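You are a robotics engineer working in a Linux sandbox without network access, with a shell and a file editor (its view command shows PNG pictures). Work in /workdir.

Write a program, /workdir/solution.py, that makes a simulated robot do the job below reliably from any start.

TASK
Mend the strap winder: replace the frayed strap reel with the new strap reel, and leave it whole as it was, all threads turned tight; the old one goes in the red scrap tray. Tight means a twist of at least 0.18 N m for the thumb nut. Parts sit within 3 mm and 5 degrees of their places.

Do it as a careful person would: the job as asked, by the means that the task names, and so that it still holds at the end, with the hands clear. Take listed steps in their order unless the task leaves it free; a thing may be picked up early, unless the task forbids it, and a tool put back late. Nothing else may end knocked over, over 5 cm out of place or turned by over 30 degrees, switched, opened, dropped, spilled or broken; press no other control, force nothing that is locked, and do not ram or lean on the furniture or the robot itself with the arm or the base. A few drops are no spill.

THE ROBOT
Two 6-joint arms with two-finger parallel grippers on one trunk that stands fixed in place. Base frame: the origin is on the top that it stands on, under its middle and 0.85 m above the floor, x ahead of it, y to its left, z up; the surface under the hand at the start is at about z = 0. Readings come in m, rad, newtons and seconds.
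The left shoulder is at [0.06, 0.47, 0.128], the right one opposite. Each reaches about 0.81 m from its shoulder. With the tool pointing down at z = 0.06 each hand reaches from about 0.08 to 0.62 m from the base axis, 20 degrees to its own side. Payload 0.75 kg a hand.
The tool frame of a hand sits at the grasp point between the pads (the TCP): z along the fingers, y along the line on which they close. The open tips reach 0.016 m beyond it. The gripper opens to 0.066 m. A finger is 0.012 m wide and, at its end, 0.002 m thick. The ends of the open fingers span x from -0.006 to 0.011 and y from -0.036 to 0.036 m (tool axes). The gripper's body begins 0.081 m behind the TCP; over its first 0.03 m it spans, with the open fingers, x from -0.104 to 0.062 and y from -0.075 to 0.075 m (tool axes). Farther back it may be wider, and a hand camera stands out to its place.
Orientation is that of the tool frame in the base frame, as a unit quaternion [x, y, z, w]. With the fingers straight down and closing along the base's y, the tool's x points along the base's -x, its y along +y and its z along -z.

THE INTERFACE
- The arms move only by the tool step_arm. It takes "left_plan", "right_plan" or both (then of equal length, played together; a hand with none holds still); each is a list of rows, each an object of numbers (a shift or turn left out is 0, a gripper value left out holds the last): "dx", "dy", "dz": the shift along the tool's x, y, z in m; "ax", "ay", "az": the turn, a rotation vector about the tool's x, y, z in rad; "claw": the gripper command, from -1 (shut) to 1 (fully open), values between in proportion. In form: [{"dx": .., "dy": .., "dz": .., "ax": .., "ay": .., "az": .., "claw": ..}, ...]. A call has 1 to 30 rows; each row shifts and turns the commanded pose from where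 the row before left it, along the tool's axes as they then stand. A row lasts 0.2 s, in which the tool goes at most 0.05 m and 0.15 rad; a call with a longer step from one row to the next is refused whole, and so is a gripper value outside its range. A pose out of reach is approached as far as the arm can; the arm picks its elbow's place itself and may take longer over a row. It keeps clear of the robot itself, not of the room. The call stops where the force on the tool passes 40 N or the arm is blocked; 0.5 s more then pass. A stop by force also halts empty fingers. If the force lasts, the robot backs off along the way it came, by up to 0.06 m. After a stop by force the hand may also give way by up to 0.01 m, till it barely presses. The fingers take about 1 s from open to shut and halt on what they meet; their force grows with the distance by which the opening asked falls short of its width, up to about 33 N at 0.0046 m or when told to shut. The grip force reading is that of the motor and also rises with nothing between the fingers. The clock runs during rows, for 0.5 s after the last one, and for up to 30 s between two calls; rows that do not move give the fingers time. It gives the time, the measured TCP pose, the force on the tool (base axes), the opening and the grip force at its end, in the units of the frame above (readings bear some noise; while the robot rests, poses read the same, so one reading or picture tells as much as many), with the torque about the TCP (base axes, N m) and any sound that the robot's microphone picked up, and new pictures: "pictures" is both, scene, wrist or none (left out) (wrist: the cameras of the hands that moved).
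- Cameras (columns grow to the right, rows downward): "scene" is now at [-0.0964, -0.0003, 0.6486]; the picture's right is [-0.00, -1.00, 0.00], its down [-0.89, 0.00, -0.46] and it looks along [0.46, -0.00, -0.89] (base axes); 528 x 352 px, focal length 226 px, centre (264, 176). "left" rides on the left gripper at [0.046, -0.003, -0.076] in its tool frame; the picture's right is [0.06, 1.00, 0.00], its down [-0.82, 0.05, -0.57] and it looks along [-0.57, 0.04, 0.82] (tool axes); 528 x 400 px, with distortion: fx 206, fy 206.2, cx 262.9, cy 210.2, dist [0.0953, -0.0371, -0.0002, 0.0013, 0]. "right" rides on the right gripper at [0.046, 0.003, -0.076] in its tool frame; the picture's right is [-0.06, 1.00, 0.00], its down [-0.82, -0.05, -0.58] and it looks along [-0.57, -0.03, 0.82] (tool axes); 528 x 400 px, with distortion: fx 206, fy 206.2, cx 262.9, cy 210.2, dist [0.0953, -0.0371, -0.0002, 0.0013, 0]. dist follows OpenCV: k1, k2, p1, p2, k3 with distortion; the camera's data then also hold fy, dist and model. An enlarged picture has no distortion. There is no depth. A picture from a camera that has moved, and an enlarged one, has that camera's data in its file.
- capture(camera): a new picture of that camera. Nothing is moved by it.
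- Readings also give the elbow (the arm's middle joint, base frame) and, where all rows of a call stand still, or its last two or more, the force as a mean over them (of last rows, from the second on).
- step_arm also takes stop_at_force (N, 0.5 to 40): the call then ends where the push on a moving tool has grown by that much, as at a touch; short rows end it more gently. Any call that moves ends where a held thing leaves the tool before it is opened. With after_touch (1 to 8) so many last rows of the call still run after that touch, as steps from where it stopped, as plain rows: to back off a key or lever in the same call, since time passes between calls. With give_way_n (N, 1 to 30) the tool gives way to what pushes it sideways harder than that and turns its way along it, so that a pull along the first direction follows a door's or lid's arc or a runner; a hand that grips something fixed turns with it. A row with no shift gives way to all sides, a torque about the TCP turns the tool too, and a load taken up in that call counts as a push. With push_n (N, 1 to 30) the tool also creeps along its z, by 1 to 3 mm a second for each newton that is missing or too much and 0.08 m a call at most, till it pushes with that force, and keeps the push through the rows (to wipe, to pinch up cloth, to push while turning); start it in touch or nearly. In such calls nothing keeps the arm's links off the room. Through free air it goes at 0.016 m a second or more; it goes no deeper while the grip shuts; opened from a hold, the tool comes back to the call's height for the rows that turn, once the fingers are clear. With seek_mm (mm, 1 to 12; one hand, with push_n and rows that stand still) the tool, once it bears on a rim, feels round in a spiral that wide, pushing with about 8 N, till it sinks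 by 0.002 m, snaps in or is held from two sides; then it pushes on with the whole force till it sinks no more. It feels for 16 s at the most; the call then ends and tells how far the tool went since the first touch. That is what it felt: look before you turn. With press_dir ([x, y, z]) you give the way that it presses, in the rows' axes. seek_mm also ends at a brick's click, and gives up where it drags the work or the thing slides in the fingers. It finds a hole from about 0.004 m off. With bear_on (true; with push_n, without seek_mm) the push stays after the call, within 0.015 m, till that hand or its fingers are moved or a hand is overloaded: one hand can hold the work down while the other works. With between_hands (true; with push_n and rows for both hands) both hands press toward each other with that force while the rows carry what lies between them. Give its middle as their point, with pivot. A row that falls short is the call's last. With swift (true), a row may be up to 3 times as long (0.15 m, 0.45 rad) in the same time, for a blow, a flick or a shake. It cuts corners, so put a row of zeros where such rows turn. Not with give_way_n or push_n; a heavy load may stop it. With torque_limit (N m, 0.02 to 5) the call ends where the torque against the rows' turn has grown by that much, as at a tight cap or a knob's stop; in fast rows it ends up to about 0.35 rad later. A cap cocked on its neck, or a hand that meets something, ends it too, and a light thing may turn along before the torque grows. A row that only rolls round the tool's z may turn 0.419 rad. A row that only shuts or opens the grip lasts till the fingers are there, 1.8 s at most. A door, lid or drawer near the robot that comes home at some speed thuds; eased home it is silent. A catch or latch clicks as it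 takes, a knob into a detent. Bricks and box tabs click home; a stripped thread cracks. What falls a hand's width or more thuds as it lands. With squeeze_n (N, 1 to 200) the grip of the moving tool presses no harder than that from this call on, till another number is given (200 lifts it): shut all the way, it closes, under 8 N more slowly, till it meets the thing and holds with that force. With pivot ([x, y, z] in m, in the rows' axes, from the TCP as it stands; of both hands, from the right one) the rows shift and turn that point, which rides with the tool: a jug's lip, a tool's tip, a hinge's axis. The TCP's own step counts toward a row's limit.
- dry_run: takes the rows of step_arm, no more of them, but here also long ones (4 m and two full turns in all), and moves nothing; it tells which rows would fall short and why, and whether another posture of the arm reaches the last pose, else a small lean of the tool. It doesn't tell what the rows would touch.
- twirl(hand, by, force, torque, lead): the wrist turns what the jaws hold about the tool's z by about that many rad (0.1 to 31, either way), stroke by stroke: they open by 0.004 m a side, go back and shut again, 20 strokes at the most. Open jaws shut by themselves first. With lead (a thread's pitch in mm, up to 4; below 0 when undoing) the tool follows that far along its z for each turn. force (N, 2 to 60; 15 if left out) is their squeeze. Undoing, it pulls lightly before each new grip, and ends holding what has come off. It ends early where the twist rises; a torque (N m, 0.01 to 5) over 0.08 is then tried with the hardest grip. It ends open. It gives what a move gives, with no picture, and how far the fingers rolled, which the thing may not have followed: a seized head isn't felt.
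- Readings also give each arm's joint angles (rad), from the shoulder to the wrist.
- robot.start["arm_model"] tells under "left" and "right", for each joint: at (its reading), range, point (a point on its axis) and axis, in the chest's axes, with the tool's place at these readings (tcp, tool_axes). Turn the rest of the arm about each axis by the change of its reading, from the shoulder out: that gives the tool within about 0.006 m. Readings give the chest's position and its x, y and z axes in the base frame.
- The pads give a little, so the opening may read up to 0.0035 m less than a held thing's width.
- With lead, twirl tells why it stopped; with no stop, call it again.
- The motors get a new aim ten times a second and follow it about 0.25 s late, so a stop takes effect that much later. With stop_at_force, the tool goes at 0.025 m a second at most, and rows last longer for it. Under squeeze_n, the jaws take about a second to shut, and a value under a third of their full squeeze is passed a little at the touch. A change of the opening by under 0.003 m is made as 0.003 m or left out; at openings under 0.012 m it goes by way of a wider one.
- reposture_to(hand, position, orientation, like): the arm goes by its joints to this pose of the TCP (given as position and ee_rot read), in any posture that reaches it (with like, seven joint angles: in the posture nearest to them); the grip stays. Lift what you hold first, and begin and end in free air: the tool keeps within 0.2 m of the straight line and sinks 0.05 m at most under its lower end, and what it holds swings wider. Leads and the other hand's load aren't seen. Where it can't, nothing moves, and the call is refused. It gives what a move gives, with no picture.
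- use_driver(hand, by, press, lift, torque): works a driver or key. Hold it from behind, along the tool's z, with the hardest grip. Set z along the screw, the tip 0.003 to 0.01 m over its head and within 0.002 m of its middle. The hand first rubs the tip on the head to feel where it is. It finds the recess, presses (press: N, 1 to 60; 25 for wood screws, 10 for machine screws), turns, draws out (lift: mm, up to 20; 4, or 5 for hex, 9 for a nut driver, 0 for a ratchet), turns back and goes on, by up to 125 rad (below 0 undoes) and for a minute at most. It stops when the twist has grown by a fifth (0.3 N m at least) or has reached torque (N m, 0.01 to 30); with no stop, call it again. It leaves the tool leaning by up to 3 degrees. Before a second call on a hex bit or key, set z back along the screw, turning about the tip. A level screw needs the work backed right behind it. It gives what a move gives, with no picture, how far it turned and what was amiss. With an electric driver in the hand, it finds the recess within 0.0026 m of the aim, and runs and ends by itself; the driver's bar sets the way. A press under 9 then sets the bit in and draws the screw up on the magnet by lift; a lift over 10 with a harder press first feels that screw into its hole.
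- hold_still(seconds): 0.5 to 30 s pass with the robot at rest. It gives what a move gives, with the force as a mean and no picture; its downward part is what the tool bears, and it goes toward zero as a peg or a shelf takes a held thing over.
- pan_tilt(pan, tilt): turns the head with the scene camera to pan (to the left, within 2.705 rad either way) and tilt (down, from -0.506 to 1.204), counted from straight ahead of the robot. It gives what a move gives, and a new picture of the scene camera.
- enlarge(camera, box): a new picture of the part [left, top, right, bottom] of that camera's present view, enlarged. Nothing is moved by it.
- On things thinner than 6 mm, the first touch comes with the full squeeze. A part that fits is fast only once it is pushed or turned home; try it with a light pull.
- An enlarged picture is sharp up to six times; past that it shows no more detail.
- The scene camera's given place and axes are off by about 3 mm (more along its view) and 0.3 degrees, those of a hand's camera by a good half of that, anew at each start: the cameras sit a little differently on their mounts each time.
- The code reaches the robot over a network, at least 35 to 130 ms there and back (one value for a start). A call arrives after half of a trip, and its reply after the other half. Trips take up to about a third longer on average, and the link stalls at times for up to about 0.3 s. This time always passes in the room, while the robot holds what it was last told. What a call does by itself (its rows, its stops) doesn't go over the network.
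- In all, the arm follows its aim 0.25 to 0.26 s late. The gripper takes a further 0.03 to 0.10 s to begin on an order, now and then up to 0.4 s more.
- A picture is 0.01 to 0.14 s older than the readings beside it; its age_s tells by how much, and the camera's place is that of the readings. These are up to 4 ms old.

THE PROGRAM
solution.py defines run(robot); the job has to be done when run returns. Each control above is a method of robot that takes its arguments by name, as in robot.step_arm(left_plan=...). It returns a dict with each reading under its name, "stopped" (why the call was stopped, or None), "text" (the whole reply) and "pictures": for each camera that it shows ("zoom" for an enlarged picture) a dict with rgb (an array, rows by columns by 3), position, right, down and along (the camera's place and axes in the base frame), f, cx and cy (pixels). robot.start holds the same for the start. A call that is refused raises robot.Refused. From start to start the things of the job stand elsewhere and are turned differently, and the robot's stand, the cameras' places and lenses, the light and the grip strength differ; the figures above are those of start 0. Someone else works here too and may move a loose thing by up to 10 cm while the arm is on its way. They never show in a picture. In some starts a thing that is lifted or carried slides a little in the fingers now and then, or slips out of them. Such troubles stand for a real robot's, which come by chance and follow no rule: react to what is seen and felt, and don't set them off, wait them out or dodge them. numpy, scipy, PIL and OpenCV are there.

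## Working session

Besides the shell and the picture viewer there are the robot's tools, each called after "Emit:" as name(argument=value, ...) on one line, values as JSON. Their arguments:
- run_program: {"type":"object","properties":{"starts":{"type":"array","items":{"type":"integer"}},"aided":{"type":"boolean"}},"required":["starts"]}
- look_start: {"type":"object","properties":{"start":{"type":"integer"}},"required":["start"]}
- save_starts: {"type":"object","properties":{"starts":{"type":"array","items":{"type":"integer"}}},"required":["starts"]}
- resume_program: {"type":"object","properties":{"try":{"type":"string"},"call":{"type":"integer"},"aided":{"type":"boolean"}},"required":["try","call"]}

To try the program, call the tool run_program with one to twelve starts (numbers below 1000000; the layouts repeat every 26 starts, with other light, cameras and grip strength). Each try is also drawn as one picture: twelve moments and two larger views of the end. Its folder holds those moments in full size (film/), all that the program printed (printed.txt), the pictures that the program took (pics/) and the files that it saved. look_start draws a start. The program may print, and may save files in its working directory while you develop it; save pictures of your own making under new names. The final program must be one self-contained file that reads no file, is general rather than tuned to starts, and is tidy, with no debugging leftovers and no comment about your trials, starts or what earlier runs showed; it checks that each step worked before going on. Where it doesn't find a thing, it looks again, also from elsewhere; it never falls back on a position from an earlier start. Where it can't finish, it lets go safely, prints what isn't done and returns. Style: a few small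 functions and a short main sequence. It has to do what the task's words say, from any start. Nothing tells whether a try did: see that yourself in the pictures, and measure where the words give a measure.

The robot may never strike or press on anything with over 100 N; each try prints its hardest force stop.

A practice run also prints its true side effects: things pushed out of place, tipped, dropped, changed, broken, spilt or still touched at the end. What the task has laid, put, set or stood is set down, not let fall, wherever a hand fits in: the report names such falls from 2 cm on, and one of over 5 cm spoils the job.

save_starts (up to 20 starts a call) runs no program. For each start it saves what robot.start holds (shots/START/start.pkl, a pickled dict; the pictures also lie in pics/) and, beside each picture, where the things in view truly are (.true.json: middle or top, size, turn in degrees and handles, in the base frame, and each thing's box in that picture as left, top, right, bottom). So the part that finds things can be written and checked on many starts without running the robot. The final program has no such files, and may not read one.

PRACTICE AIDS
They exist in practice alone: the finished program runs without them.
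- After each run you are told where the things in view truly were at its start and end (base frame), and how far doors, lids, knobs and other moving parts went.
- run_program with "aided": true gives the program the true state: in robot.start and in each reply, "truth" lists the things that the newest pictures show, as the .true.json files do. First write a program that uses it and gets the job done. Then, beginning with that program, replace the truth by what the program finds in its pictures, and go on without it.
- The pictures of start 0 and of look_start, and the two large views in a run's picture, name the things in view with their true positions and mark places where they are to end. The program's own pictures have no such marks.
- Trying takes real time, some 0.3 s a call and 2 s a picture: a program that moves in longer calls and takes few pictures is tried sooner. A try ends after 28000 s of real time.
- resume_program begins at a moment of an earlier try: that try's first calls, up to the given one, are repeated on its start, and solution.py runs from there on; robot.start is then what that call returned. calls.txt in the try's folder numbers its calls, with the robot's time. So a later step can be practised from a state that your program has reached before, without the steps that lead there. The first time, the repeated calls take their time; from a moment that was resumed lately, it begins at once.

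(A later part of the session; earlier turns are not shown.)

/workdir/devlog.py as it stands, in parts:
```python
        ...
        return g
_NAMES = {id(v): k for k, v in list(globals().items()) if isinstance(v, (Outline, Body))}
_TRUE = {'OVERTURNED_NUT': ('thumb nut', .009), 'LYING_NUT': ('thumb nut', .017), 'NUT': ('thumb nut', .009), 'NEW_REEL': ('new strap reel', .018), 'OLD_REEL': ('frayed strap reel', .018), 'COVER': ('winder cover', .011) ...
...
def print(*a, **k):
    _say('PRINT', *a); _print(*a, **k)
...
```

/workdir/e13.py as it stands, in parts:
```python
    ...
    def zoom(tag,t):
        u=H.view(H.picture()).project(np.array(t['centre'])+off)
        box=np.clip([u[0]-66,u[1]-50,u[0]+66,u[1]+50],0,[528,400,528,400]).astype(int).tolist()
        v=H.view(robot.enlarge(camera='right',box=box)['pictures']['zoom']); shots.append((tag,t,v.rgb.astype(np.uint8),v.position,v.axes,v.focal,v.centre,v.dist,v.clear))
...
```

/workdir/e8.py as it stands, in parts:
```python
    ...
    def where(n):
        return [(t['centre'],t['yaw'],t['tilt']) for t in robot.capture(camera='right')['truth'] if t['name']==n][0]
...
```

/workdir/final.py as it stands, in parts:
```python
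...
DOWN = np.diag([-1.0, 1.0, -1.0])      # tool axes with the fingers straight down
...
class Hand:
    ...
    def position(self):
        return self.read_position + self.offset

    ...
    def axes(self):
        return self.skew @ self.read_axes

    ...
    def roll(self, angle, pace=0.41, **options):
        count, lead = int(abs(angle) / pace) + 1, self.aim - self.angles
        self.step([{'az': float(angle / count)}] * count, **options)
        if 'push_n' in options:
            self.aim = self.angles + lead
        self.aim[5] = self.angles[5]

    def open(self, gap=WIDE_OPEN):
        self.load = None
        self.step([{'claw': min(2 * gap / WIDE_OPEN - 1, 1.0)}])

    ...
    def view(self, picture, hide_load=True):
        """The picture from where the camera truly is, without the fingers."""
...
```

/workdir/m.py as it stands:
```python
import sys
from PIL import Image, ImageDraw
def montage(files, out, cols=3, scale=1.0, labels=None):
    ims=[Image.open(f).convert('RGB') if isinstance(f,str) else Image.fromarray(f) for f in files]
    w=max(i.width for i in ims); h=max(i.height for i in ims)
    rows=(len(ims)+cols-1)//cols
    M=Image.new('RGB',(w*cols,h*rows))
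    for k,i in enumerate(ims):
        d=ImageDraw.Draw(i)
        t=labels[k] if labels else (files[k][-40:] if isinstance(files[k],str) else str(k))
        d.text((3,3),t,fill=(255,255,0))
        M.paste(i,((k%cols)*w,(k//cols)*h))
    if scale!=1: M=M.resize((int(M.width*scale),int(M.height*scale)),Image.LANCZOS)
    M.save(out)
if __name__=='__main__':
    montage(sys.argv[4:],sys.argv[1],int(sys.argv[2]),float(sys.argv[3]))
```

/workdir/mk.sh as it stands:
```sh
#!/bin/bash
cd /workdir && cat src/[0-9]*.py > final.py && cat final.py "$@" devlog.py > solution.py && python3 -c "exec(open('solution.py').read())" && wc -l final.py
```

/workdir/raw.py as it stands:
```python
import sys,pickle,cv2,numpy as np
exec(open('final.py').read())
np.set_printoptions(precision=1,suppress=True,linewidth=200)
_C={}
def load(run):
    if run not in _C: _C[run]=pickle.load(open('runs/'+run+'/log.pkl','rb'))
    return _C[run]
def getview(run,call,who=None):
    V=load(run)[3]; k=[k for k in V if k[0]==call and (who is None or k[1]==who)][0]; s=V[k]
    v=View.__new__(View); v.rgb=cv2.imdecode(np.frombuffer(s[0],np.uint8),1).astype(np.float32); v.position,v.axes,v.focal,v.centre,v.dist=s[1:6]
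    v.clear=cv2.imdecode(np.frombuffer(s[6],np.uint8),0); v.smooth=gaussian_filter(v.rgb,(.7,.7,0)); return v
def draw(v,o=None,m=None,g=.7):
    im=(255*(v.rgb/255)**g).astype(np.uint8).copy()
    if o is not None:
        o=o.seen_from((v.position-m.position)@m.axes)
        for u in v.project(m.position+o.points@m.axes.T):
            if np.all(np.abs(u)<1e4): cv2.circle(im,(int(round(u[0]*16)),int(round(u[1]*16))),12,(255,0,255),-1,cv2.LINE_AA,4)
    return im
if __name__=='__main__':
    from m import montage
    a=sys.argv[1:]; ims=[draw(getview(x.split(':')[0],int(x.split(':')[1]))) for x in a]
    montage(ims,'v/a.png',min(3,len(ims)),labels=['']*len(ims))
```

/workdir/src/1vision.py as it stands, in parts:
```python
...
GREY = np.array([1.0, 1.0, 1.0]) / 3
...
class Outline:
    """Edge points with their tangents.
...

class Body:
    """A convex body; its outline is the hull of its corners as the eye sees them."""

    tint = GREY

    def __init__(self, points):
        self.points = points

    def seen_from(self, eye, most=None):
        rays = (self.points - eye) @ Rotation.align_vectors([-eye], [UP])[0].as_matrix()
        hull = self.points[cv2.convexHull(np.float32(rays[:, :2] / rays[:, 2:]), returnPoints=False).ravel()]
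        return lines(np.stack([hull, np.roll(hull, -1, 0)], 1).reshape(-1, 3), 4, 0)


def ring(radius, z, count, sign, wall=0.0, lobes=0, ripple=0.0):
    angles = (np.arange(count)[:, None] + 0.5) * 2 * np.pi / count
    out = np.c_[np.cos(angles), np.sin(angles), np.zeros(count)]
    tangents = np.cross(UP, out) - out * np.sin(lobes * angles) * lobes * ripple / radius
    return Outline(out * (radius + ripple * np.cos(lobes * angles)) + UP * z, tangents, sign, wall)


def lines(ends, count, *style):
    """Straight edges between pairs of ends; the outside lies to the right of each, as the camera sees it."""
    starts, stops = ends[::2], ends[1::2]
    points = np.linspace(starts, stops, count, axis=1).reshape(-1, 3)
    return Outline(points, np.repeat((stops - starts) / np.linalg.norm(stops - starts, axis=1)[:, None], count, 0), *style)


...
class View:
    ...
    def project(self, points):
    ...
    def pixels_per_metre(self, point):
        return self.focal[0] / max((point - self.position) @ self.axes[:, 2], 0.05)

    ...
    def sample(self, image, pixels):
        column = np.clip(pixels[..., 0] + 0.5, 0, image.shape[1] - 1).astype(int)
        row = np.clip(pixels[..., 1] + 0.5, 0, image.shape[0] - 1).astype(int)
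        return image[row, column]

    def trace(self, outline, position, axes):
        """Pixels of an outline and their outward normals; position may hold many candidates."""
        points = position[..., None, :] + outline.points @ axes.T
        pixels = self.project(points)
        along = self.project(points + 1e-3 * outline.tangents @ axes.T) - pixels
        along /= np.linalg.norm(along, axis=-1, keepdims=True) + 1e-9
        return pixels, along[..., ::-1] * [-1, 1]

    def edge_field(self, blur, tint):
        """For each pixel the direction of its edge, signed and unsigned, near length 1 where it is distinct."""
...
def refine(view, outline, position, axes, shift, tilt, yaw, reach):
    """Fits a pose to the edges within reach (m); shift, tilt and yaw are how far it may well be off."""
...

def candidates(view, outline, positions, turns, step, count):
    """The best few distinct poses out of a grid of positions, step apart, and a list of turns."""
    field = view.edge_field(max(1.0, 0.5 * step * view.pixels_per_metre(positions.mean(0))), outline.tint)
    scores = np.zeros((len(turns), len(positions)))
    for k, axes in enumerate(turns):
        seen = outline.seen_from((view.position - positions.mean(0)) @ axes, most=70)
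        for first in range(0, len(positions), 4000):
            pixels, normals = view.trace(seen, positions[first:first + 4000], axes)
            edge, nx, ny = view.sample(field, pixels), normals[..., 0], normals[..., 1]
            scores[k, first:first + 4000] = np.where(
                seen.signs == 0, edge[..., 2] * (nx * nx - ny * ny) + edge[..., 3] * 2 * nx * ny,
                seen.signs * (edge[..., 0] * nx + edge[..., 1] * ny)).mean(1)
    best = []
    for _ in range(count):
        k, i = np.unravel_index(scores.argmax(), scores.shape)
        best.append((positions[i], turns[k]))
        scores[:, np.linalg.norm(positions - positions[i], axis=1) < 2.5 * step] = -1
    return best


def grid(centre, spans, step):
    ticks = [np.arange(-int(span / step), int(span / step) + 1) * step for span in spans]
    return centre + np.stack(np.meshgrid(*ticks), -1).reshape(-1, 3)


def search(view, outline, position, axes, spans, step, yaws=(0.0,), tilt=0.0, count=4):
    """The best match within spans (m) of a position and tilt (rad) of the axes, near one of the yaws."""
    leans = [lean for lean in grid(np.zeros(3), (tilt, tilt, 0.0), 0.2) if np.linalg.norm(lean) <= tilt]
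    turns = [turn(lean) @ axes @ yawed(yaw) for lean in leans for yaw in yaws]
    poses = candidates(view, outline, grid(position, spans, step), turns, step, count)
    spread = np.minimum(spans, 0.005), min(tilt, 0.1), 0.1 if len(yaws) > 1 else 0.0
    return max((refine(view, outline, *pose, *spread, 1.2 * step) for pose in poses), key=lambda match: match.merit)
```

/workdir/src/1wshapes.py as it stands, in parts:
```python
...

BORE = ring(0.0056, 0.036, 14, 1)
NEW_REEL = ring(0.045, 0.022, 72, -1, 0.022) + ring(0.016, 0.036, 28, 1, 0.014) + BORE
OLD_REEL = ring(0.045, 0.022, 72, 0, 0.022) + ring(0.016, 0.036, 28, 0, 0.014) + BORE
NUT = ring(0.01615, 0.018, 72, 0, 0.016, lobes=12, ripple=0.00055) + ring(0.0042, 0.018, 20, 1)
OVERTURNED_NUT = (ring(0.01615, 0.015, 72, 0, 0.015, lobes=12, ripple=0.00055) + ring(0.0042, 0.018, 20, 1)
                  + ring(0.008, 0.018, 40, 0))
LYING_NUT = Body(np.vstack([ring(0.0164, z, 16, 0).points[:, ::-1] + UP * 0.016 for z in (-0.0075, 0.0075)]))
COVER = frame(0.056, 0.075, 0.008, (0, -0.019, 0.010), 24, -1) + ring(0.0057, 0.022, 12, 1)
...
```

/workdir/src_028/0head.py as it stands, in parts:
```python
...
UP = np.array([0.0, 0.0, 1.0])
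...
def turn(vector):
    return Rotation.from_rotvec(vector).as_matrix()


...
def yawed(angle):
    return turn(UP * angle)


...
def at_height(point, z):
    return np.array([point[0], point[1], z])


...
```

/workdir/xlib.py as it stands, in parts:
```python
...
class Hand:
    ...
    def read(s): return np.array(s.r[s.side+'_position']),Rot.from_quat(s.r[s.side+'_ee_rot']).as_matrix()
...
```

```bash
cd /workdir && grep -v " see " runs/030_start103/trace.txt | sed 's/  */ /g' | cut -c1-220 | grep -v "TRUTH" ; grep TRUTH runs/030_start103/trace.txt | head -1; python3 - <<'EOF'
from raw import *
from m import montage
V=load('030_start103')[3]
ims=[draw(getview('030_start103',k[0]),g=.6) for k in list(V)[1:]]
ims.append((255*(cv2.imread('runs/030_start103/zoom.png')[...,::-1]/255)**.6).astype(np.uint8))
ims[-1]=cv2.resize(ims[-1],(528,400))
montage(ims,'v/a.png',3,labels=['']*6)
EOF
```

```text
 133 227.0 mv l [187. 8. 200.] err [-1. 0.1 0.8] [-0.1 -0.7 -0.2] F [-0.9 4.8 -2.1] gap 0.066
 135 228.6 mv l [187. 8. 137.] err [ 1.2 -0.1 -1.7] [-0.4 -0.3 0.2] F [ 0.3 -0.7 1.5] gap 0.066
 137 230.0 mv l [187. 8. 90.] err [ 0.1 -1. -0.7] [0. 0.1 0.2] F [ 0. -0.1 1.5] gap 0.066
 139 231.8 mv l [187.1 7. 137. ] err [ 0.6 1.2 -2. ] [ 0.4 0.2 -0.1] F [ 0.4 -0.5 -2.8] gap 0.066
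 140 234.5 mv l [156. 120.9 129.1] err [0.9 1.1 3.2] [-0.7 -0.1 -0.1] F [ 1.2 -2. -0.5] gap 0.066
 141 234.5 J [1.3, -0.34, 2.47, 0.1, 0.19, -1.62]
 142 236.1 mv l [165.7 85.6 95. ] err [-3.3 -0.9 -2.6] [ 0.2 -0.3 -0.4] F [-1.5 2.7 -0.3] gap 0.066
 143 236.1 J [1.32, -0.11, 2.4, 0.1, 0.04, -1.62]
 144 237.8 mv l [171.5 64.4 74.5] err [3.4 1.5 0.2] [ 1.2 -0.1 0.8] F [-1.3 2.6 0.1] gap 0.066
 145 237.8 J [1.31, 0.0, 2.34, 0.16, 0.01, -1.68]
 134  227.0 TRUTH {'name': 'frayed strap reel', 'centre': [0.183, 0.009, 0.018], 'size': [0.09, 0.09, 0.036], 'yaw': -34.0, 'tilt': 180, 'foot_top_z': [0.0, 0.036]}
```

View /workdir/v/a.png

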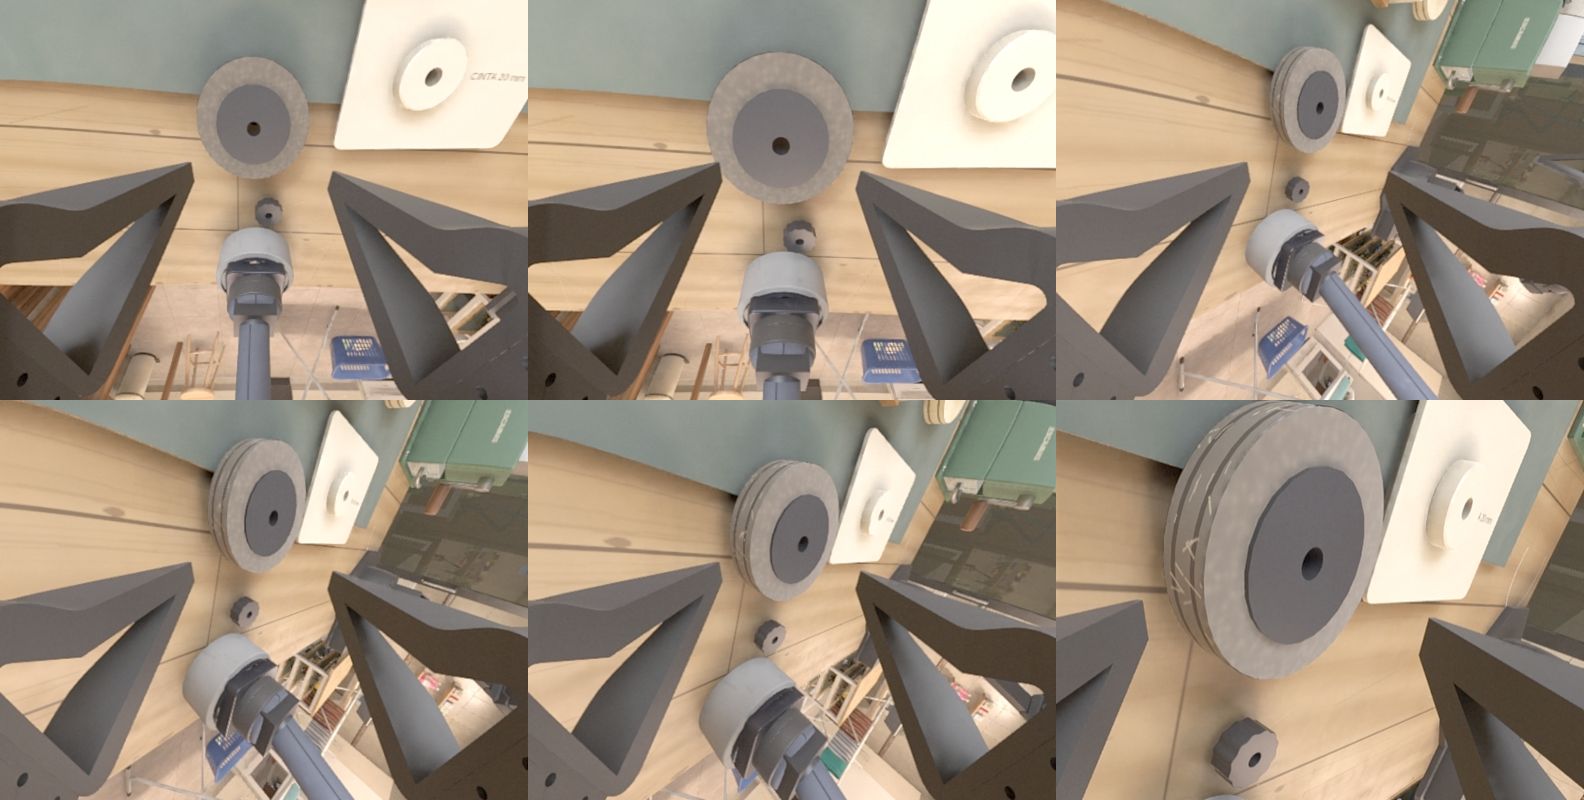

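```bash
cd /workdir && rm -rf src_029 && cp -r src src_029 && cat > ed.py <<'EOF'
def sub(f,a,b,n=1):
    f='src/'+f; s=open(f).read(); assert s.count(a)==n,(f,a,s.count(a)); open(f,'w').write(s.replace(a,b))
EOF
python3 - <<'EOF'
from ed import sub
s=open('src/1vision.py').read(); print([f for f in ('0head.py','1vision.py','1wshapes.py') if 'class Body' in open('src/'+f).read()])
sub('1vision.py','''    def __init__(self, points):
        self.points = points

    def seen_from(self, eye, most=None):
        rays = (self.points - eye) @ Rotation.align_vectors([-eye], [UP])[0].as_matrix()
        hull = self.points[cv2.convexHull(np.float32(rays[:, :2] / rays[:, 2:]), returnPoints=False).ravel()]
        return lines(np.stack([hull, np.roll(hull, -1, 0)], 1).reshape(-1, 3), 4, 0)
''','''    def __init__(self, points, sign=0):
        self.points, self.sign = points, sign

    def seen_from(self, eye, most=1000):
        rays = (self.points - eye) @ Rotation.align_vectors([-eye], [UP])[0].as_matrix()
        hull = self.points[cv2.convexHull(np.float32(rays[:, :2] / rays[:, 2:]), None, True, False).ravel()]
        return lines(np.stack([hull, np.roll(hull, -1, 0)], 1).reshape(-1, 3), 4 if most > 100 else 1, self.sign)


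def drum(radius, heights, count):
    return np.vstack([ring(radius, z, count, 0).points for z in heights])
''')
sub('1vision.py','''def grid(centre, spans, step):
    ticks = [np.arange(-int(span / step), int(span / step) + 1) * step for span in spans]
    return centre + np.stack(np.meshgrid(*ticks), -1).reshape(-1, 3)
''','''def grid(centre, spans, step):
    steps = step, step, max(step, spans[2] / 3.001)
    ticks = [np.arange(-int(span / step), int(span / step) + 1) * step for span, step in zip(spans, steps)]
    return centre + np.stack(np.meshgrid(*ticks), -1).reshape(-1, 3)


def leans(tilt):
    """Turns that spread the vertical evenly over a cone this wide."""
    angles = np.arccos(1 - np.arange(0.0, 1.0001 - np.cos(tilt), 0.007))
    return [turn(yawed(2.4 * k)[0] * angle) for k, angle in enumerate(angles)]
''')
sub('1vision.py','''    leans = [lean for lean in grid(np.zeros(3), (tilt, tilt, 0.0), 0.2) if np.linalg.norm(lean) <= tilt]
    turns = [turn(lean) @ axes @ yawed(yaw) for lean in leans for yaw in yaws]
''','''    turns = [lean @ axes @ yawed(yaw) for lean in leans(tilt) for yaw in yaws]
''')
sub('1wshapes.py','''BORE = ring(0.0056, 0.036, 14, 1)
NEW_REEL = ring(0.045, 0.022, 72, -1, 0.022) + ring(0.016, 0.036, 28, 1, 0.014) + BORE
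OLD_REEL = ring(0.045, 0.022, 72, 0, 0.022) + ring(0.016, 0.036, 28, 0, 0.014) + BORE
''','''

class Reel:
    """The outline of a reel from any side; contrast is 1 where its strap is brighter than all around."""

    tint = GREY
    disc, hub = Body(drum(0.045, (0.002, 0.022), 32)), Body(drum(0.016, (0.022, 0.036), 14), 1)
    flange = Body(drum(0.028, (0.0, 0.002), 20), 1)
    points = np.vstack([disc.points, hub.points])

    def __init__(self, contrast):
        self.top = (ring(0.045, 0.022, 72, -contrast, 0.022) + ring(0.016, 0.036, 28, contrast, 0.014)
                    + ring(0.0056, 0.036, 14, 1))

    def seen_from(self, eye, most=1000):
        height = eye[2] / np.linalg.norm(eye)
        if height > 0.5:
            return self.top.seen_from(eye, most)
        return self.disc.seen_from(eye, most) + (self.hub if height > -0.15 else self.flange).seen_from(eye, most)


NEW_REEL, OLD_REEL = Reel(1), Reel(0)
''')
sub('1wshapes.py','LYING_NUT = Body(np.vstack([ring(0.0164, z, 16, 0).points[:, ::-1] + UP * 0.016 for z in (-0.0075, 0.0075)]))','LYING_NUT = Body(drum(0.0164, (-0.0075, 0.0075), 16)[:, ::-1] + UP * 0.016)')
EOF
sed -i 's/isinstance(v, (Outline, Body))/isinstance(v, (Outline, Body, Reel))/' devlog.py; ./mk.sh; cat > t30.py <<'EOF'
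from raw import *
from m import montage
import time,sys
from multiprocessing import Pool
T={'029_start102':(.311,-.033,.056),'029_start103':(.187,.009,.018),'030_start103':(.187,.009,.018),'027_start29':None}
def job(a):
    run,call=a; v=getview(run,call); s=[s for s in load(run)[2] if s[0]==call][0]; t0=time.time()
    c=np.array(T[run] or s[13]['centre']); scene=v.position[2]>.5
    p=at_height(c+([.04,-.03,0] if scene else [.02,-.015,0]),.04)
    m=search(v,OLD_REEL,p,np.eye(3),(.13,.13,.035) if scene else (.05,.05,.04),.008 if scene else .006,tilt=np.pi,count=8)
    u=v.project(c).astype(int); im=draw(v,OLD_REEL,m); x,y=np.clip(u-110,0,np.array(im.shape[1::-1])-220)
    return f'{run} {call} q{m.quality:.2f} s{m.seen:.2f} d{(m.position+.018*m.axes[:,2]-c)*1000} n{m.axes[:,2].round(2).tolist()} {time.time()-t0:.0f}s',cv2.resize(im[y:y+220,x:x+220],None,fx=1.5,fy=1.5)
if __name__=='__main__':
    J=[('029_start102',c) for c in (98,99,101)]+[('029_start103',c) for c in (133,135)]+[('030_start103',c) for c in (134,136,141,145)]+[('027_start29',c) for c in (113,123,127)]
    J=[(r,min(k[0] for k in load(r)[3] if k[0]>=c)) for r,c in J]
    with Pool(2) as p: R=p.map(job,J,1)
    for r in R: print(r[0])
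    montage([r[1] for r in R],'v/a.png',4,labels=['']*12)
EOF
python3 t30.py
```

```text
['1vision.py']
1116 final.py
029_start102 98 q0.72 s0.94 d[ 65.9 -58.5 -27.3] n[0.84, 0.01, 0.54] 4s
029_start102 99 q0.57 s1.00 d[-90.7 -57.   13.3] n[-0.86, -0.2, -0.46] 16s
029_start102 101 q0.69 s1.00 d[-62.4 -39.3 -43.4] n[-0.92, -0.08, -0.38] 15s
029_start103 133 q0.50 s1.00 d[ 85.7 -59.   39.3] n[-0.76, 0.12, -0.64] 15s
029_start103 135 q0.49 s1.00 d[ 82.9 -57.9  43.9] n[-0.77, 0.13, -0.63] 16s
030_start103 134 q0.68 s1.00 d[4.9 4.5 8.1] n[-0.11, -0.03, -0.99] 4s
030_start103 136 q0.61 s1.00 d[2.6 6.1 5.1] n[-0.19, 0.18, -0.96] 4s
030_start103 141 q0.63 s1.00 d[10.   3.9 -6.8] n[0.04, -0.05, -1.0] 4s
030_start103 145 q0.55 s1.00 d[ 10.8 -14.3 -19.3] n[0.1, -0.05, -0.99] 4s
027_start29 113 q0.86 s0.91 d[61.1 19.5 16. ] n[0.87, 0.0, 0.5] 4s
027_start29 123 q0.59 s1.00 d[ 75.3  12.5 -45.8] n[0.82, 0.47, 0.32] 4s
027_start29 127 q0.67 s1.00 d[ 12.2 -11.8 -30.1] n[0.88, -0.07, 0.46] 14s
```

View /workdir/v/a.png

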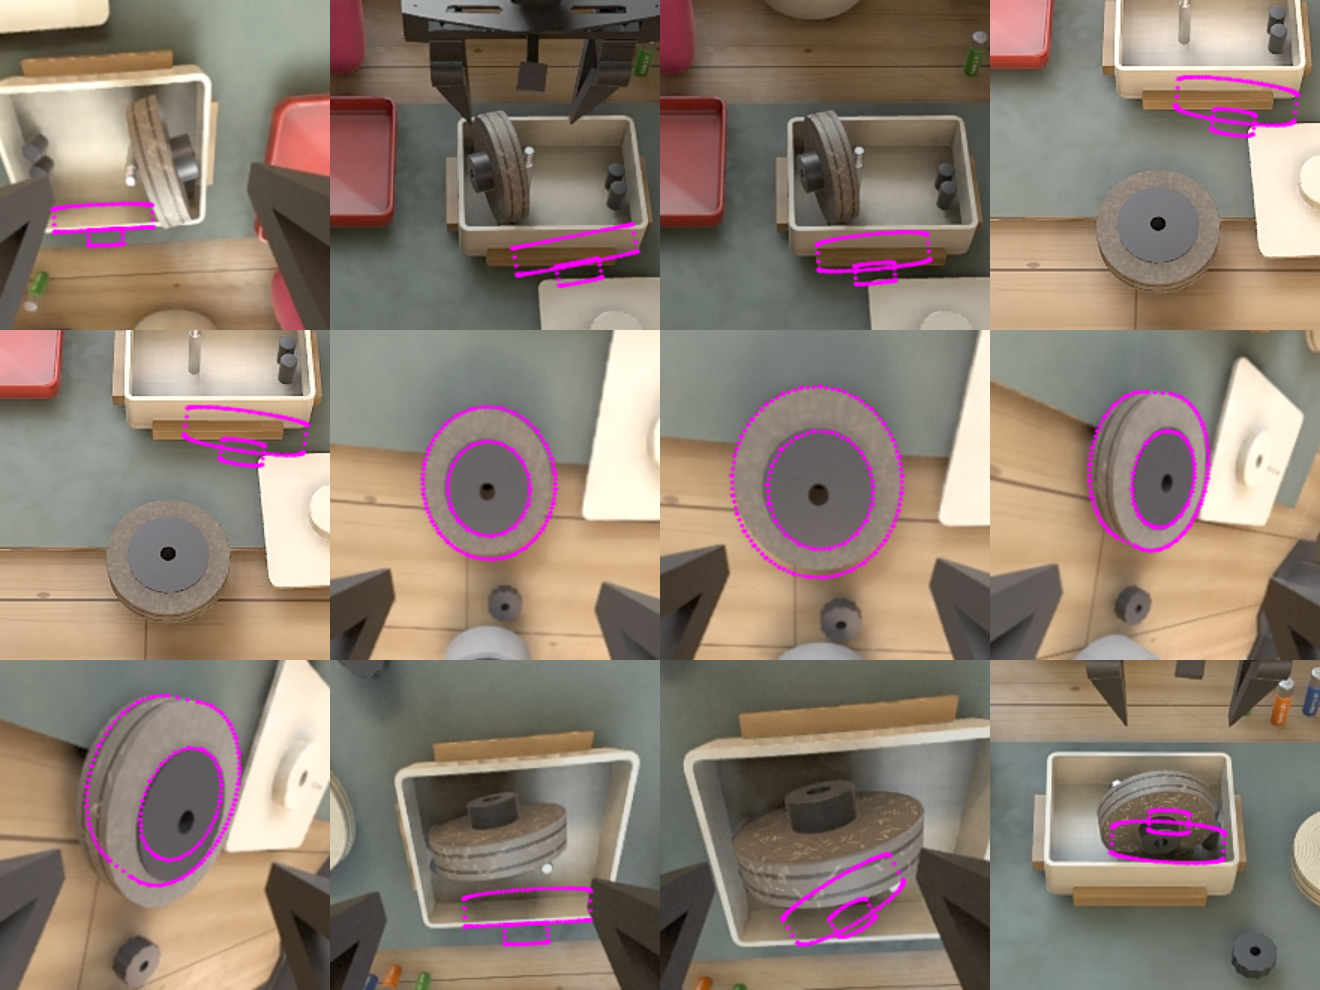

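```bash
cd /workdir && cat > t31.py <<'EOF'
from raw import *
from m import montage
np.set_printoptions(precision=2)
class M:
    tint=GREY
    def __init__(s,*b): s.b=b
    def seen_from(s,eye,most=1000):
        o=s.b[0].seen_from(eye)
        for b in s.b[1:]: o=o+b.seen_from(eye)
        return o
c=np.array([.187,.008,.036])
for sign in (1,-1):
  for rf in (.026,.027,.028,.029):
   for z0 in (.001,.002):
    o=M(Body(drum(.045,(z0,.022),48)),Body(drum(rf,(0,z0),32),sign),Body(drum(.0056,(0,),12),sign)); out=[]
    for call in (134,136,138,141,143,145):
        v=getview('030_start103',call); m=search(v,o,c,DOWN,[.012]*3,.003,tilt=.1); out.append(f'{m.quality:.2f} z{m.position[2]*1000:.0f} t{np.degrees(np.arccos(-m.axes[2,2])):.0f}')
    print(sign,rf,z0,*out,sep=' | ')
   if sign<0: break
EOF
python3 t31.py
```

```text
1 | 0.026 | 0.001 | 0.62 z34 t2 | 0.63 z35 t1 | 0.62 z34 t2 | 0.60 z28 t3 | 0.55 z30 t2 | 0.58 z31 t2
1 | 0.026 | 0.002 | 0.63 z35 t2 | 0.63 z35 t1 | 0.62 z35 t1 | 0.63 z29 t1 | 0.55 z30 t1 | 0.60 z31 t1
1 | 0.027 | 0.001 | 0.62 z34 t2 | 0.63 z35 t1 | 0.62 z34 t2 | 0.57 z29 t6 | 0.55 z30 t2 | 0.58 z31 t2
1 | 0.027 | 0.002 | 0.62 z35 t2 | 0.63 z35 t1 | 0.62 z35 t1 | 0.61 z28 t5 | 0.56 z30 t2 | 0.62 z40 t4
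1 | 0.028 | 0.001 | 0.64 z35 t3 | 0.63 z35 t1 | 0.62 z34 t2 | 0.64 z29 t5 | 0.57 z30 t1 | 0.58 z32 t3
1 | 0.028 | 0.002 | 0.64 z36 t2 | 0.63 z36 t1 | 0.62 z35 t1 | 0.66 z29 t3 | 0.66 z30 t3 | 0.70 z37 t3
1 | 0.029 | 0.001 | 0.82 z35 t2 | 0.68 z35 t1 | 0.63 z35 t2 | 0.72 z28 t3 | 0.68 z30 t2 | 0.68 z32 t3
1 | 0.029 | 0.002 | 0.85 z36 t2 | 0.80 z36 t1 | 0.72 z35 t1 | 0.93 z29 t1 | 0.81 z31 t1 | 0.85 z31 t1
-1 | 0.026 | 0.001 | 0.50 z34 t2 | 0.51 z34 t1 | 0.49 z34 t1 | 0.31 z38 t7 | 0.44 z28 t2 | 0.45 z30 t2
-1 | 0.026 | 0.002 | 0.50 z35 t2 | 0.51 z35 t1 | 0.49 z35 t1 | 0.28 z37 t5 | 0.28 z37 t11 | 0.29 z52 t3
```

```bash
cd /workdir && sed -i 's/for sign in (1,-1)/for sign in (1,)/; s/(.026,.027,.028,.029)/(.0295,.030,.0305)/; s/(.001,.002)/(.002,.003)/' t31.py && python3 t31.py; python3 - <<'EOF'
from raw import *
from m import montage
ims=[]
def crop(run,call,c,r,g=.6):
    v=getview(run,call); u=v.project(np.array(c)).astype(int); im=draw(v,g=g); x,y=np.clip(u-r,0,np.array(im.shape[1::-1])-2*r)
    return cv2.resize(im[y:y+2*r,x:x+2*r],(440,440),interpolation=cv2.INTER_CUBIC)
c=[s for s in load('027_start29')[2] if s[0]==123][0][13]['centre']
ims=[crop('027_start29',123,c,100),crop('029_start102',98,(.311,-.033,.056),70),crop('029_start102',101,(.311,-.033,.056),70)]
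s=[s for s in load('029_start104')[2] if s[1]=='NEW_REEL' and s[2]=='inspect'][0]; ims.append(crop('029_start104',s[0],s[9],190,1))
s=[s for s in load('029_start104')[2] if s[1]=='OPEN_CASE'][3]; ims.append(crop('029_start104',s[0],(.407,-.259,.02),70,1))
ims.append(crop('029_start104',7,(.407,-.259,.02),40,1))
montage(ims,'v/a.png',3,labels=['']*6)
EOF
```

```text
1 | 0.0295 | 0.002 | 1.00 z36 t2 | 0.99 z36 t1 | 0.96 z35 t1 | 0.98 z30 t1 | 0.91 z31 t1 | 0.96 z32 t1
1 | 0.0295 | 0.003 | 0.99 z36 t2 | 1.00 z36 t1 | 0.99 z36 t1 | 0.98 z30 t1 | 0.93 z32 t2 | 0.94 z32 t2
1 | 0.03 | 0.002 | 0.99 z35 t2 | 0.99 z35 t1 | 0.99 z35 t1 | 0.98 z29 t2 | 0.91 z30 t2 | 0.95 z31 t2
1 | 0.03 | 0.003 | 0.99 z35 t2 | 0.99 z35 t1 | 0.99 z35 t1 | 0.99 z30 t2 | 0.88 z31 t2 | 0.89 z32 t2
1 | 0.0305 | 0.002 | 0.99 z34 t3 | 0.99 z35 t1 | 0.95 z35 t1 | 0.98 z29 t2 | 0.90 z30 t2 | 0.91 z31 t2
1 | 0.0305 | 0.003 | 0.98 z35 t3 | 0.94 z35 t1 | 0.85 z35 t1 | 0.88 z30 t1 | 0.67 z31 t3 | 0.70 z32 t1
```

View /workdir/v/a.png

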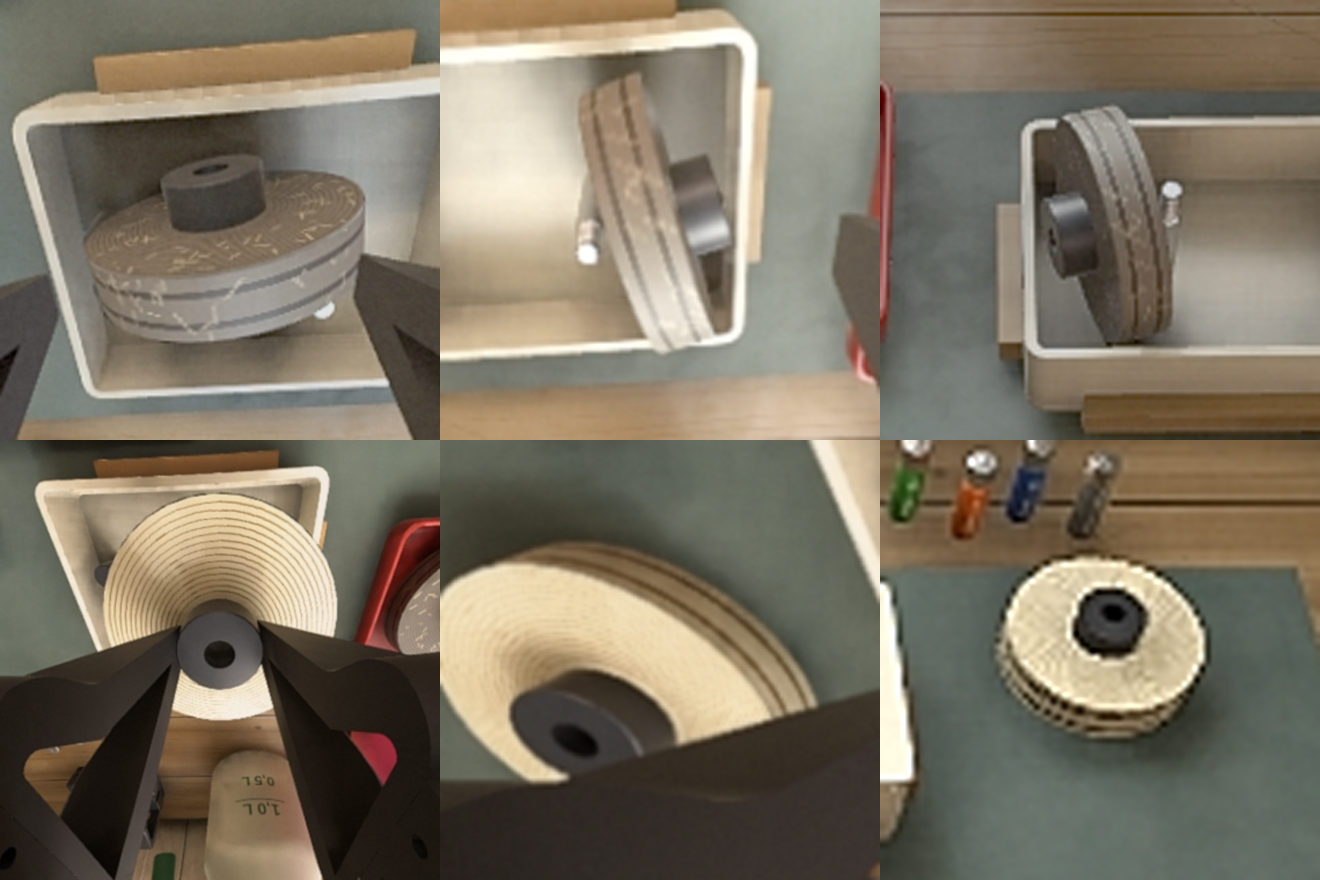

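```bash
cd /workdir && python3 - <<'EOF'
from ed import sub
sub('1wshapes.py','''    flange = Body(drum(0.028, (0.0, 0.002), 20), 1)
''','''    flange = Body(drum(0.0297, (0.0, 0.002), 20), 1)
    stripes = ring(0.045, 0.006, 64, 1) + ring(0.045, 0.008, 64, -1) + ring(0.045, 0.016, 64, 1) + ring(0.045, 0.018, 64, -1)
''')
sub('1wshapes.py','''        return self.disc.seen_from(eye, most) + (self.hub if height > -0.15 else self.flange).seen_from(eye, most)
''','''        outline = self.disc.seen_from(eye, most) + (self.hub if height > -0.15 else self.flange).seen_from(eye, most)
        return outline + self.stripes[self.stripes.facing(eye) > 0.5] if most > 100 else outline
''')
sub('1vision.py','''    def seen_from(self, eye, most=1000):
        facing = ((eye - self.points) * np.cross(self.tangents, UP)).sum(1) > 0
        some = slice(None, None, 1 + len(self.points) // most)
        points = self.points - np.outer(self.walls * facing, UP)
        return Outline(points[some], self.tangents[some], self.signs[some], tint=self.tint)
''','''    def __getitem__(self, some):
        return Outline(self.points[some], self.tangents[some], self.signs[some], self.walls[some], self.tint)

    def facing(self, eye):
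        """How squarely the side below each point faces the eye."""
        return ((eye - self.points) * np.cross(self.tangents, UP)).sum(1) / np.linalg.norm(eye - self.points, axis=1)

    def seen_from(self, eye, most=1000):
        points = self.points - np.outer(self.walls * (self.facing(eye) > 0), UP)
        return Outline(points, self.tangents, self.signs, tint=self.tint)[::1 + len(points) // most]
''')
EOF
./mk.sh; cat > t32.py <<'EOF'
from raw import *
from m import montage
import time,sys
from multiprocessing import Pool
T={'029_start102':(.311,-.033,.056),'029_start103':(.187,.009,.018),'030_start103':(.187,.009,.018),'027_start29':None}
def job(a):
    run,call=a; v=getview(run,call); s=[s for s in load(run)[2] if s[0]==call][0]; t0=time.time()
    c=np.array(T[run] or s[13]['centre']); scene=v.position[2]>.5
    p=at_height(c+([.04,-.03,0] if scene else [.02,-.015,0]),.04); step=.008 if scene else .006
    P=candidates(v,OLD_REEL,grid(p,(.13,.13,.035) if scene else (.05,.05,.04),step),leans(np.pi),step,30); t1=time.time()
    M=[refine(v,OLD_REEL,*q,np.full(3,.005),.1,0,1.2*step) for q in P]
    D=[np.linalg.norm(m.position+.018*m.axes[:,2]-c) for m in M]
    k=int(np.argmax([m.merit for m in M])); m=M[k]
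    u=v.project(c).astype(int); im=draw(v,OLD_REEL,m); x,y=np.clip(u-110,0,np.array(im.shape[1::-1])-220)
    near=[(i,round(float(M[i].quality),2)) for i in range(len(M)) if D[i]<.02][:5]
    return f'{run} {call} k{k} q{m.quality:.2f} d{(m.position+.018*m.axes[:,2]-c)*1000} n{m.axes[:,2].round(2).tolist()} {t1-t0:.0f}s {time.time()-t1:.0f}s near{near} false{max([0]+[m.merit for m,d in zip(M,D) if d>.03]):.2f}',cv2.resize(im[y:y+220,x:x+220],None,fx=1.25,fy=1.25)
if __name__=='__main__':
    J=[('029_start102',c) for c in (98,99,101)]+[('029_start103',c) for c in (133,135)]+[('030_start103',c) for c in (134,136,141,145)]+[('027_start29',c) for c in (113,123,127)]
    J=[(r,min(k[0] for k in load(r)[3] if k[0]>=c)) for r,c in J]
    with Pool(2) as p: R=p.map(job,J,1)
    for r in R: print(r[0])
    montage([r[1] for r in R],'v/a.png',4,labels=['']*12)
EOF
python3 t32.py
```

```text
1123 final.py
029_start102 98 k9 q0.64 d[ 66.3 -58.5 -27.9] n[0.84, 0.01, 0.54] 4s 1s near[(12, 0.0), (16, 0.53), (17, 0.0)] false0.64
029_start102 99 k26 q0.62 d[-9.3  5.5  7.8] n[-0.31, 0.95, 0.07] 14s 1s near[(13, 0.0), (14, 0.0), (16, 0.0), (24, 0.0), (26, 0.62)] false0.50
029_start102 101 k24 q0.61 d[-9.9  6.   8.9] n[-0.32, 0.94, 0.08] 14s 1s near[(8, 0.0), (9, 0.0), (13, 0.0), (20, 0.0), (24, 0.61)] false0.51
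029_start103 133 k17 q0.43 d[ -35.3 -118.    54.2] n[-0.93, -0.02, -0.37] 14s 1s near[] false0.43
029_start103 135 k17 q0.43 d[ -36.7 -117.9   57.8] n[-0.93, -0.02, -0.36] 14s 1s near[] false0.43
030_start103 134 k1 q0.93 d[6.1 5.8 1.4] n[0.01, -0.03, -1.0] 3s 1s near[(0, 0.88), (1, 0.93), (4, 0.28), (10, 0.3), (11, 0.29)] false0.44
030_start103 136 k13 q0.93 d[5.2 5.  0.6] n[0.01, 0.01, -1.0] 4s 1s near[(0, 0.9), (1, 0.9), (6, 0.69), (7, 0.29), (12, 0.26)] false0.39
030_start103 141 k0 q0.97 d[ 9.8  5.3 -6.3] n[0.02, 0.02, -1.0] 4s 1s near[(0, 0.97), (3, 0.4), (4, 0.44), (5, 0.95), (8, 0.42)] false0.53
030_start103 145 k9 q0.95 d[ 5.4  2.2 -4.3] n[0.02, 0.01, -1.0] 4s 1s near[(4, 0.94), (6, 0.41), (7, 0.44), (9, 0.95), (12, 0.42)] false0.43
027_start29 113 k2 q0.72 d[56.6 -0.6 23.8] n[0.87, 0.0, 0.5] 3s 1s near[(11, 0.44), (25, 0.51), (26, 0.45)] false0.72
027_start29 123 k10 q0.60 d[41.6 14.2 -1.4] n[0.86, 0.02, 0.51] 4s 1s near[(22, 0.4), (23, 0.39)] false0.60
027_start29 127 k19 q0.67 d[  1.8  23.9 -59.4] n[0.83, -0.0, 0.55] 15s 1s near[(8, 0.0), (14, 0.59)] false0.67
```

```bash
cd /workdir && python3 - <<'EOF'
from ed import sub
s=open('src/1vision.py').read()
a=s.index('def candidates('); b=s.index('def grid(')
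s=s[:a]+'''def candidates(view, outline, positions, turns, step, count):
    """The best few distinct poses out of a grid of positions, step apart, and a list of turns.

    Each turn is raised so that the outline's lowest point stays where it is in the first.
    """
    field = view.edge_field(max(1.0, 0.5 * step * view.pixels_per_metre(positions.mean(0))), outline.tint)
    lowest = np.array([(outline.points @ axes[2]).min() for axes in turns])
    lifts, scores = np.outer(lowest[0] - lowest, UP), np.zeros((len(turns), len(positions)))
    for k, axes in enumerate(turns):
        seen = outline.seen_from((view.position - positions.mean(0) - lifts[k]) @ axes, most=70)
        for first in range(0, len(positions), 4000):
            pixels, normals = view.trace(seen, positions[first:first + 4000] + lifts[k], axes)
            edge, nx, ny = view.sample(field, pixels), normals[..., 0], normals[..., 1]
            scores[k, first:first + 4000] = np.where(
                seen.signs == 0, edge[..., 2] * (nx * nx - ny * ny) + edge[..., 3] * 2 * nx * ny,
                seen.signs * (edge[..., 0] * nx + edge[..., 1] * ny)).mean(1)
    best = []
    for _ in range(count):
        k, i = np.unravel_index(scores.argmax(), scores.shape)
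        best.append((positions[i] + lifts[k], turns[k]))
        alike = np.array(turns)[:, :, 2] @ turns[k][:, 2] > 0.9
        scores[np.ix_(alike, np.linalg.norm(positions - positions[i], axis=1) < 2.5 * step)] = -1
    return best


'''+s[b:]
open('src/1vision.py','w').write(s)
EOF
./mk.sh; sed -i 's/,\.04); step=.008 if scene else .006/,.009); step=float(sys.argv[1])/; s/(.13,.13,.035) if scene else (.05,.05,.04)/(.13,.13,.002) if scene else (.05,.05,.002)/' t32.py; python3 t32.py .004
```

```text
1128 final.py
029_start102 98 k4 q0.73 d[-0.5 -0.2 -3.8] n[-0.26, 0.96, -0.05] 1s 1s near[(0, 0.43), (2, 0.44), (3, 0.46), (4, 0.73), (6, 0.44)] false0.59
029_start102 99 k27 q0.57 d[149.9  11.9 -16.5] n[0.61, -0.03, 0.79] 9s 1s near[(4, 0.51), (13, 0.51)] false0.57
029_start102 101 k1 q0.54 d[-84.1 -62.3   5.8] n[-0.93, -0.03, -0.37] 9s 1s near[(4, 0.47), (19, 0.46), (22, 0.41)] false0.54
029_start103 133 k4 q0.70 d[100.9 -33.2  19.6] n[-0.85, 0.0, -0.53] 10s 1s near[] false0.70
029_start103 135 k3 q0.70 d[100.  -33.5  21.2] n[-0.85, 0.0, -0.53] 9s 1s near[] false0.70
030_start103 134 k0 q0.96 d[6.4 6.7 1.4] n[0.03, 0.03, -1.0] 1s 1s near[(0, 0.96), (1, 0.63), (2, 0.87), (3, 0.89), (7, 0.81)] false0.41
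030_start103 136 k1 q0.93 d[5.2 5.  0.6] n[0.01, 0.01, -1.0] 1s 1s near[(0, 0.66), (1, 0.93), (2, 0.67), (4, 0.65), (10, 0.46)] false0.39
030_start103 141 k4 q0.51 d[11.2  8.9 16.8] n[-0.13, -0.14, 0.98] 1s 1s near[(23, 0.32)] false0.51
030_start103 145 k3 q0.61 d[5.  0.8 7.5] n[-0.02, -0.04, 1.0] 1s 1s near[(3, 0.61), (8, 0.3), (12, 0.36), (17, 0.28)] false0.47
027_start29 113 k7 q0.64 d[ 65.7 -14.1   8.7] n[0.87, 0.0, 0.49] 1s 1s near[(3, 0.48), (9, 0.46), (11, 0.52), (17, 0.41), (18, 0.36)] false0.64
027_start29 123 k6 q0.55 d[63.6 29.8  5.4] n[0.76, -0.03, 0.65] 1s 1s near[(5, 0.39), (8, 0.47), (12, 0.4), (14, 0.4), (18, 0.36)] false0.55
027_start29 127 k18 q0.62 d[  3.6  -2.4 -14.1] n[-0.84, -0.08, 0.54] 9s 1s near[(1, 0.45), (6, 0.57), (12, 0.56), (13, 0.54), (18, 0.62)] false0.52
```

```bash
cd /workdir && cat > t33.py <<'EOF'
from raw import *
from m import montage
import time,sys
from multiprocessing import Pool
T={'029_start102':(.311,-.033,.056),'029_start103':(.187,.009,.018),'030_start103':(.187,.009,.018),'027_start29':None}
Reel.hub.sign=Reel.flange.sign=0
def job(a):
    run,call=a; v=getview(run,call); s=[s for s in load(run)[2] if s[0]==call][0]; t0=time.time()
    c=np.array(T[run] or s[13]['centre']); scene=v.position[2]>.5
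    p=at_height(c+([.04,-.03,0] if scene else [.02,-.015,0]),.009); step=float(sys.argv[1])
    P=candidates(v,OLD_REEL,grid(p,(.13,.13,.002) if scene else (.05,.05,.002),step),leans(np.pi),step,200); t1=time.time()
    M=[refine(v,OLD_REEL,*q,np.full(3,.005),.1,0,1.2*step) for q in P]
    M=[refine(v,OLD_REEL,m.position,m.axes,np.full(3,.005),.1,0,.003) for m in M]
    D=[np.linalg.norm(m.position+.018*m.axes[:,2]-c) for m in M]
    k=int(np.argmax([m.merit for m in M])); m=M[k]
    u=v.project(c).astype(int); im=draw(v,OLD_REEL,m); x,y=np.clip(u-110,0,np.array(im.shape[1::-1])-220)
    near=sorted([(round(float(M[i].quality),2),i) for i in range(len(M)) if D[i]<.02])[::-1][:5]
    return f'{run} {call} k{k} q{m.quality:.2f} d{(m.position+.018*m.axes[:,2]-c)*1000} n{m.axes[:,2].round(2).tolist()} {t1-t0:.0f}s {time.time()-t1:.0f}s near{near} false{max([0]+[m.merit for m,d in zip(M,D) if d>.03]):.2f}',cv2.resize(im[y:y+220,x:x+220],None,fx=1.5,fy=1.5)
if __name__=='__main__':
    J=[('029_start102',c) for c in (98,99,101)]+[('029_start103',c) for c in (133,135)]+[('027_start29',c) for c in (113,123,127)]
    J=[(r,min(k[0] for k in load(r)[3] if k[0]>=c)) for r,c in J]
    with Pool(2) as p: R=p.map(job,J,1)
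    for r in R: print(r[0])
    montage([r[1] for r in R],'v/a.png',4,labels=['']*12)
EOF
python3 t33.py .004
```

```text
029_start102 98 k32 q0.76 d[4.5 2.  7.8] n[-0.27, 0.96, -0.06] 1s 12s near[(0.76, 32), (0.74, 35), (0.6, 21), (0.52, 112), (0.52, 22)] false0.74
029_start102 99 k72 q0.73 d[-7.9  4.4  6.8] n[-0.3, 0.95, 0.05] 9s 13s near[(0.73, 72), (0.61, 16), (0.59, 40), (0.58, 20), (0.51, 69)] false0.69
029_start102 101 k130 q0.73 d[ 24.1  -8.7 -33. ] n[-0.21, 0.96, -0.2] 10s 12s near[(0.66, 70), (0.59, 13), (0.45, 82)] false0.73
029_start103 133 k34 q0.95 d[-0.9 -0.9  1.6] n[0.04, 0.02, -1.0] 10s 12s near[(0.95, 94), (0.95, 34), (0.93, 46), (0.73, 32), (0.71, 104)] false0.71
029_start103 135 k31 q0.93 d[-1.4 -1.   2.4] n[0.03, 0.03, -1.0] 10s 11s near[(0.93, 31), (0.92, 83), (0.71, 105), (0.71, 39), (0.7, 65)] false0.75
027_start29 113 k49 q0.90 d[ 1.4  0.2 -0.2] n[-0.99, -0.13, 0.01] 1s 12s near[(0.9, 49), (0.62, 64), (0.61, 162), (0.58, 19), (0.57, 34)] false0.68
027_start29 123 k49 q0.92 d[ 1.8 -0.5  0.2] n[-0.99, -0.13, 0.01] 1s 11s near[(0.92, 49), (0.78, 65), (0.54, 74), (0.53, 185), (0.53, 75)] false0.63
027_start29 127 k10 q0.90 d[ 15.2  -2.6 -19.5] n[-0.99, -0.13, 0.02] 9s 11s near[(0.64, 73), (0.62, 133), (0.61, 31), (0.6, 77), (0.6, 61)] false0.72
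```

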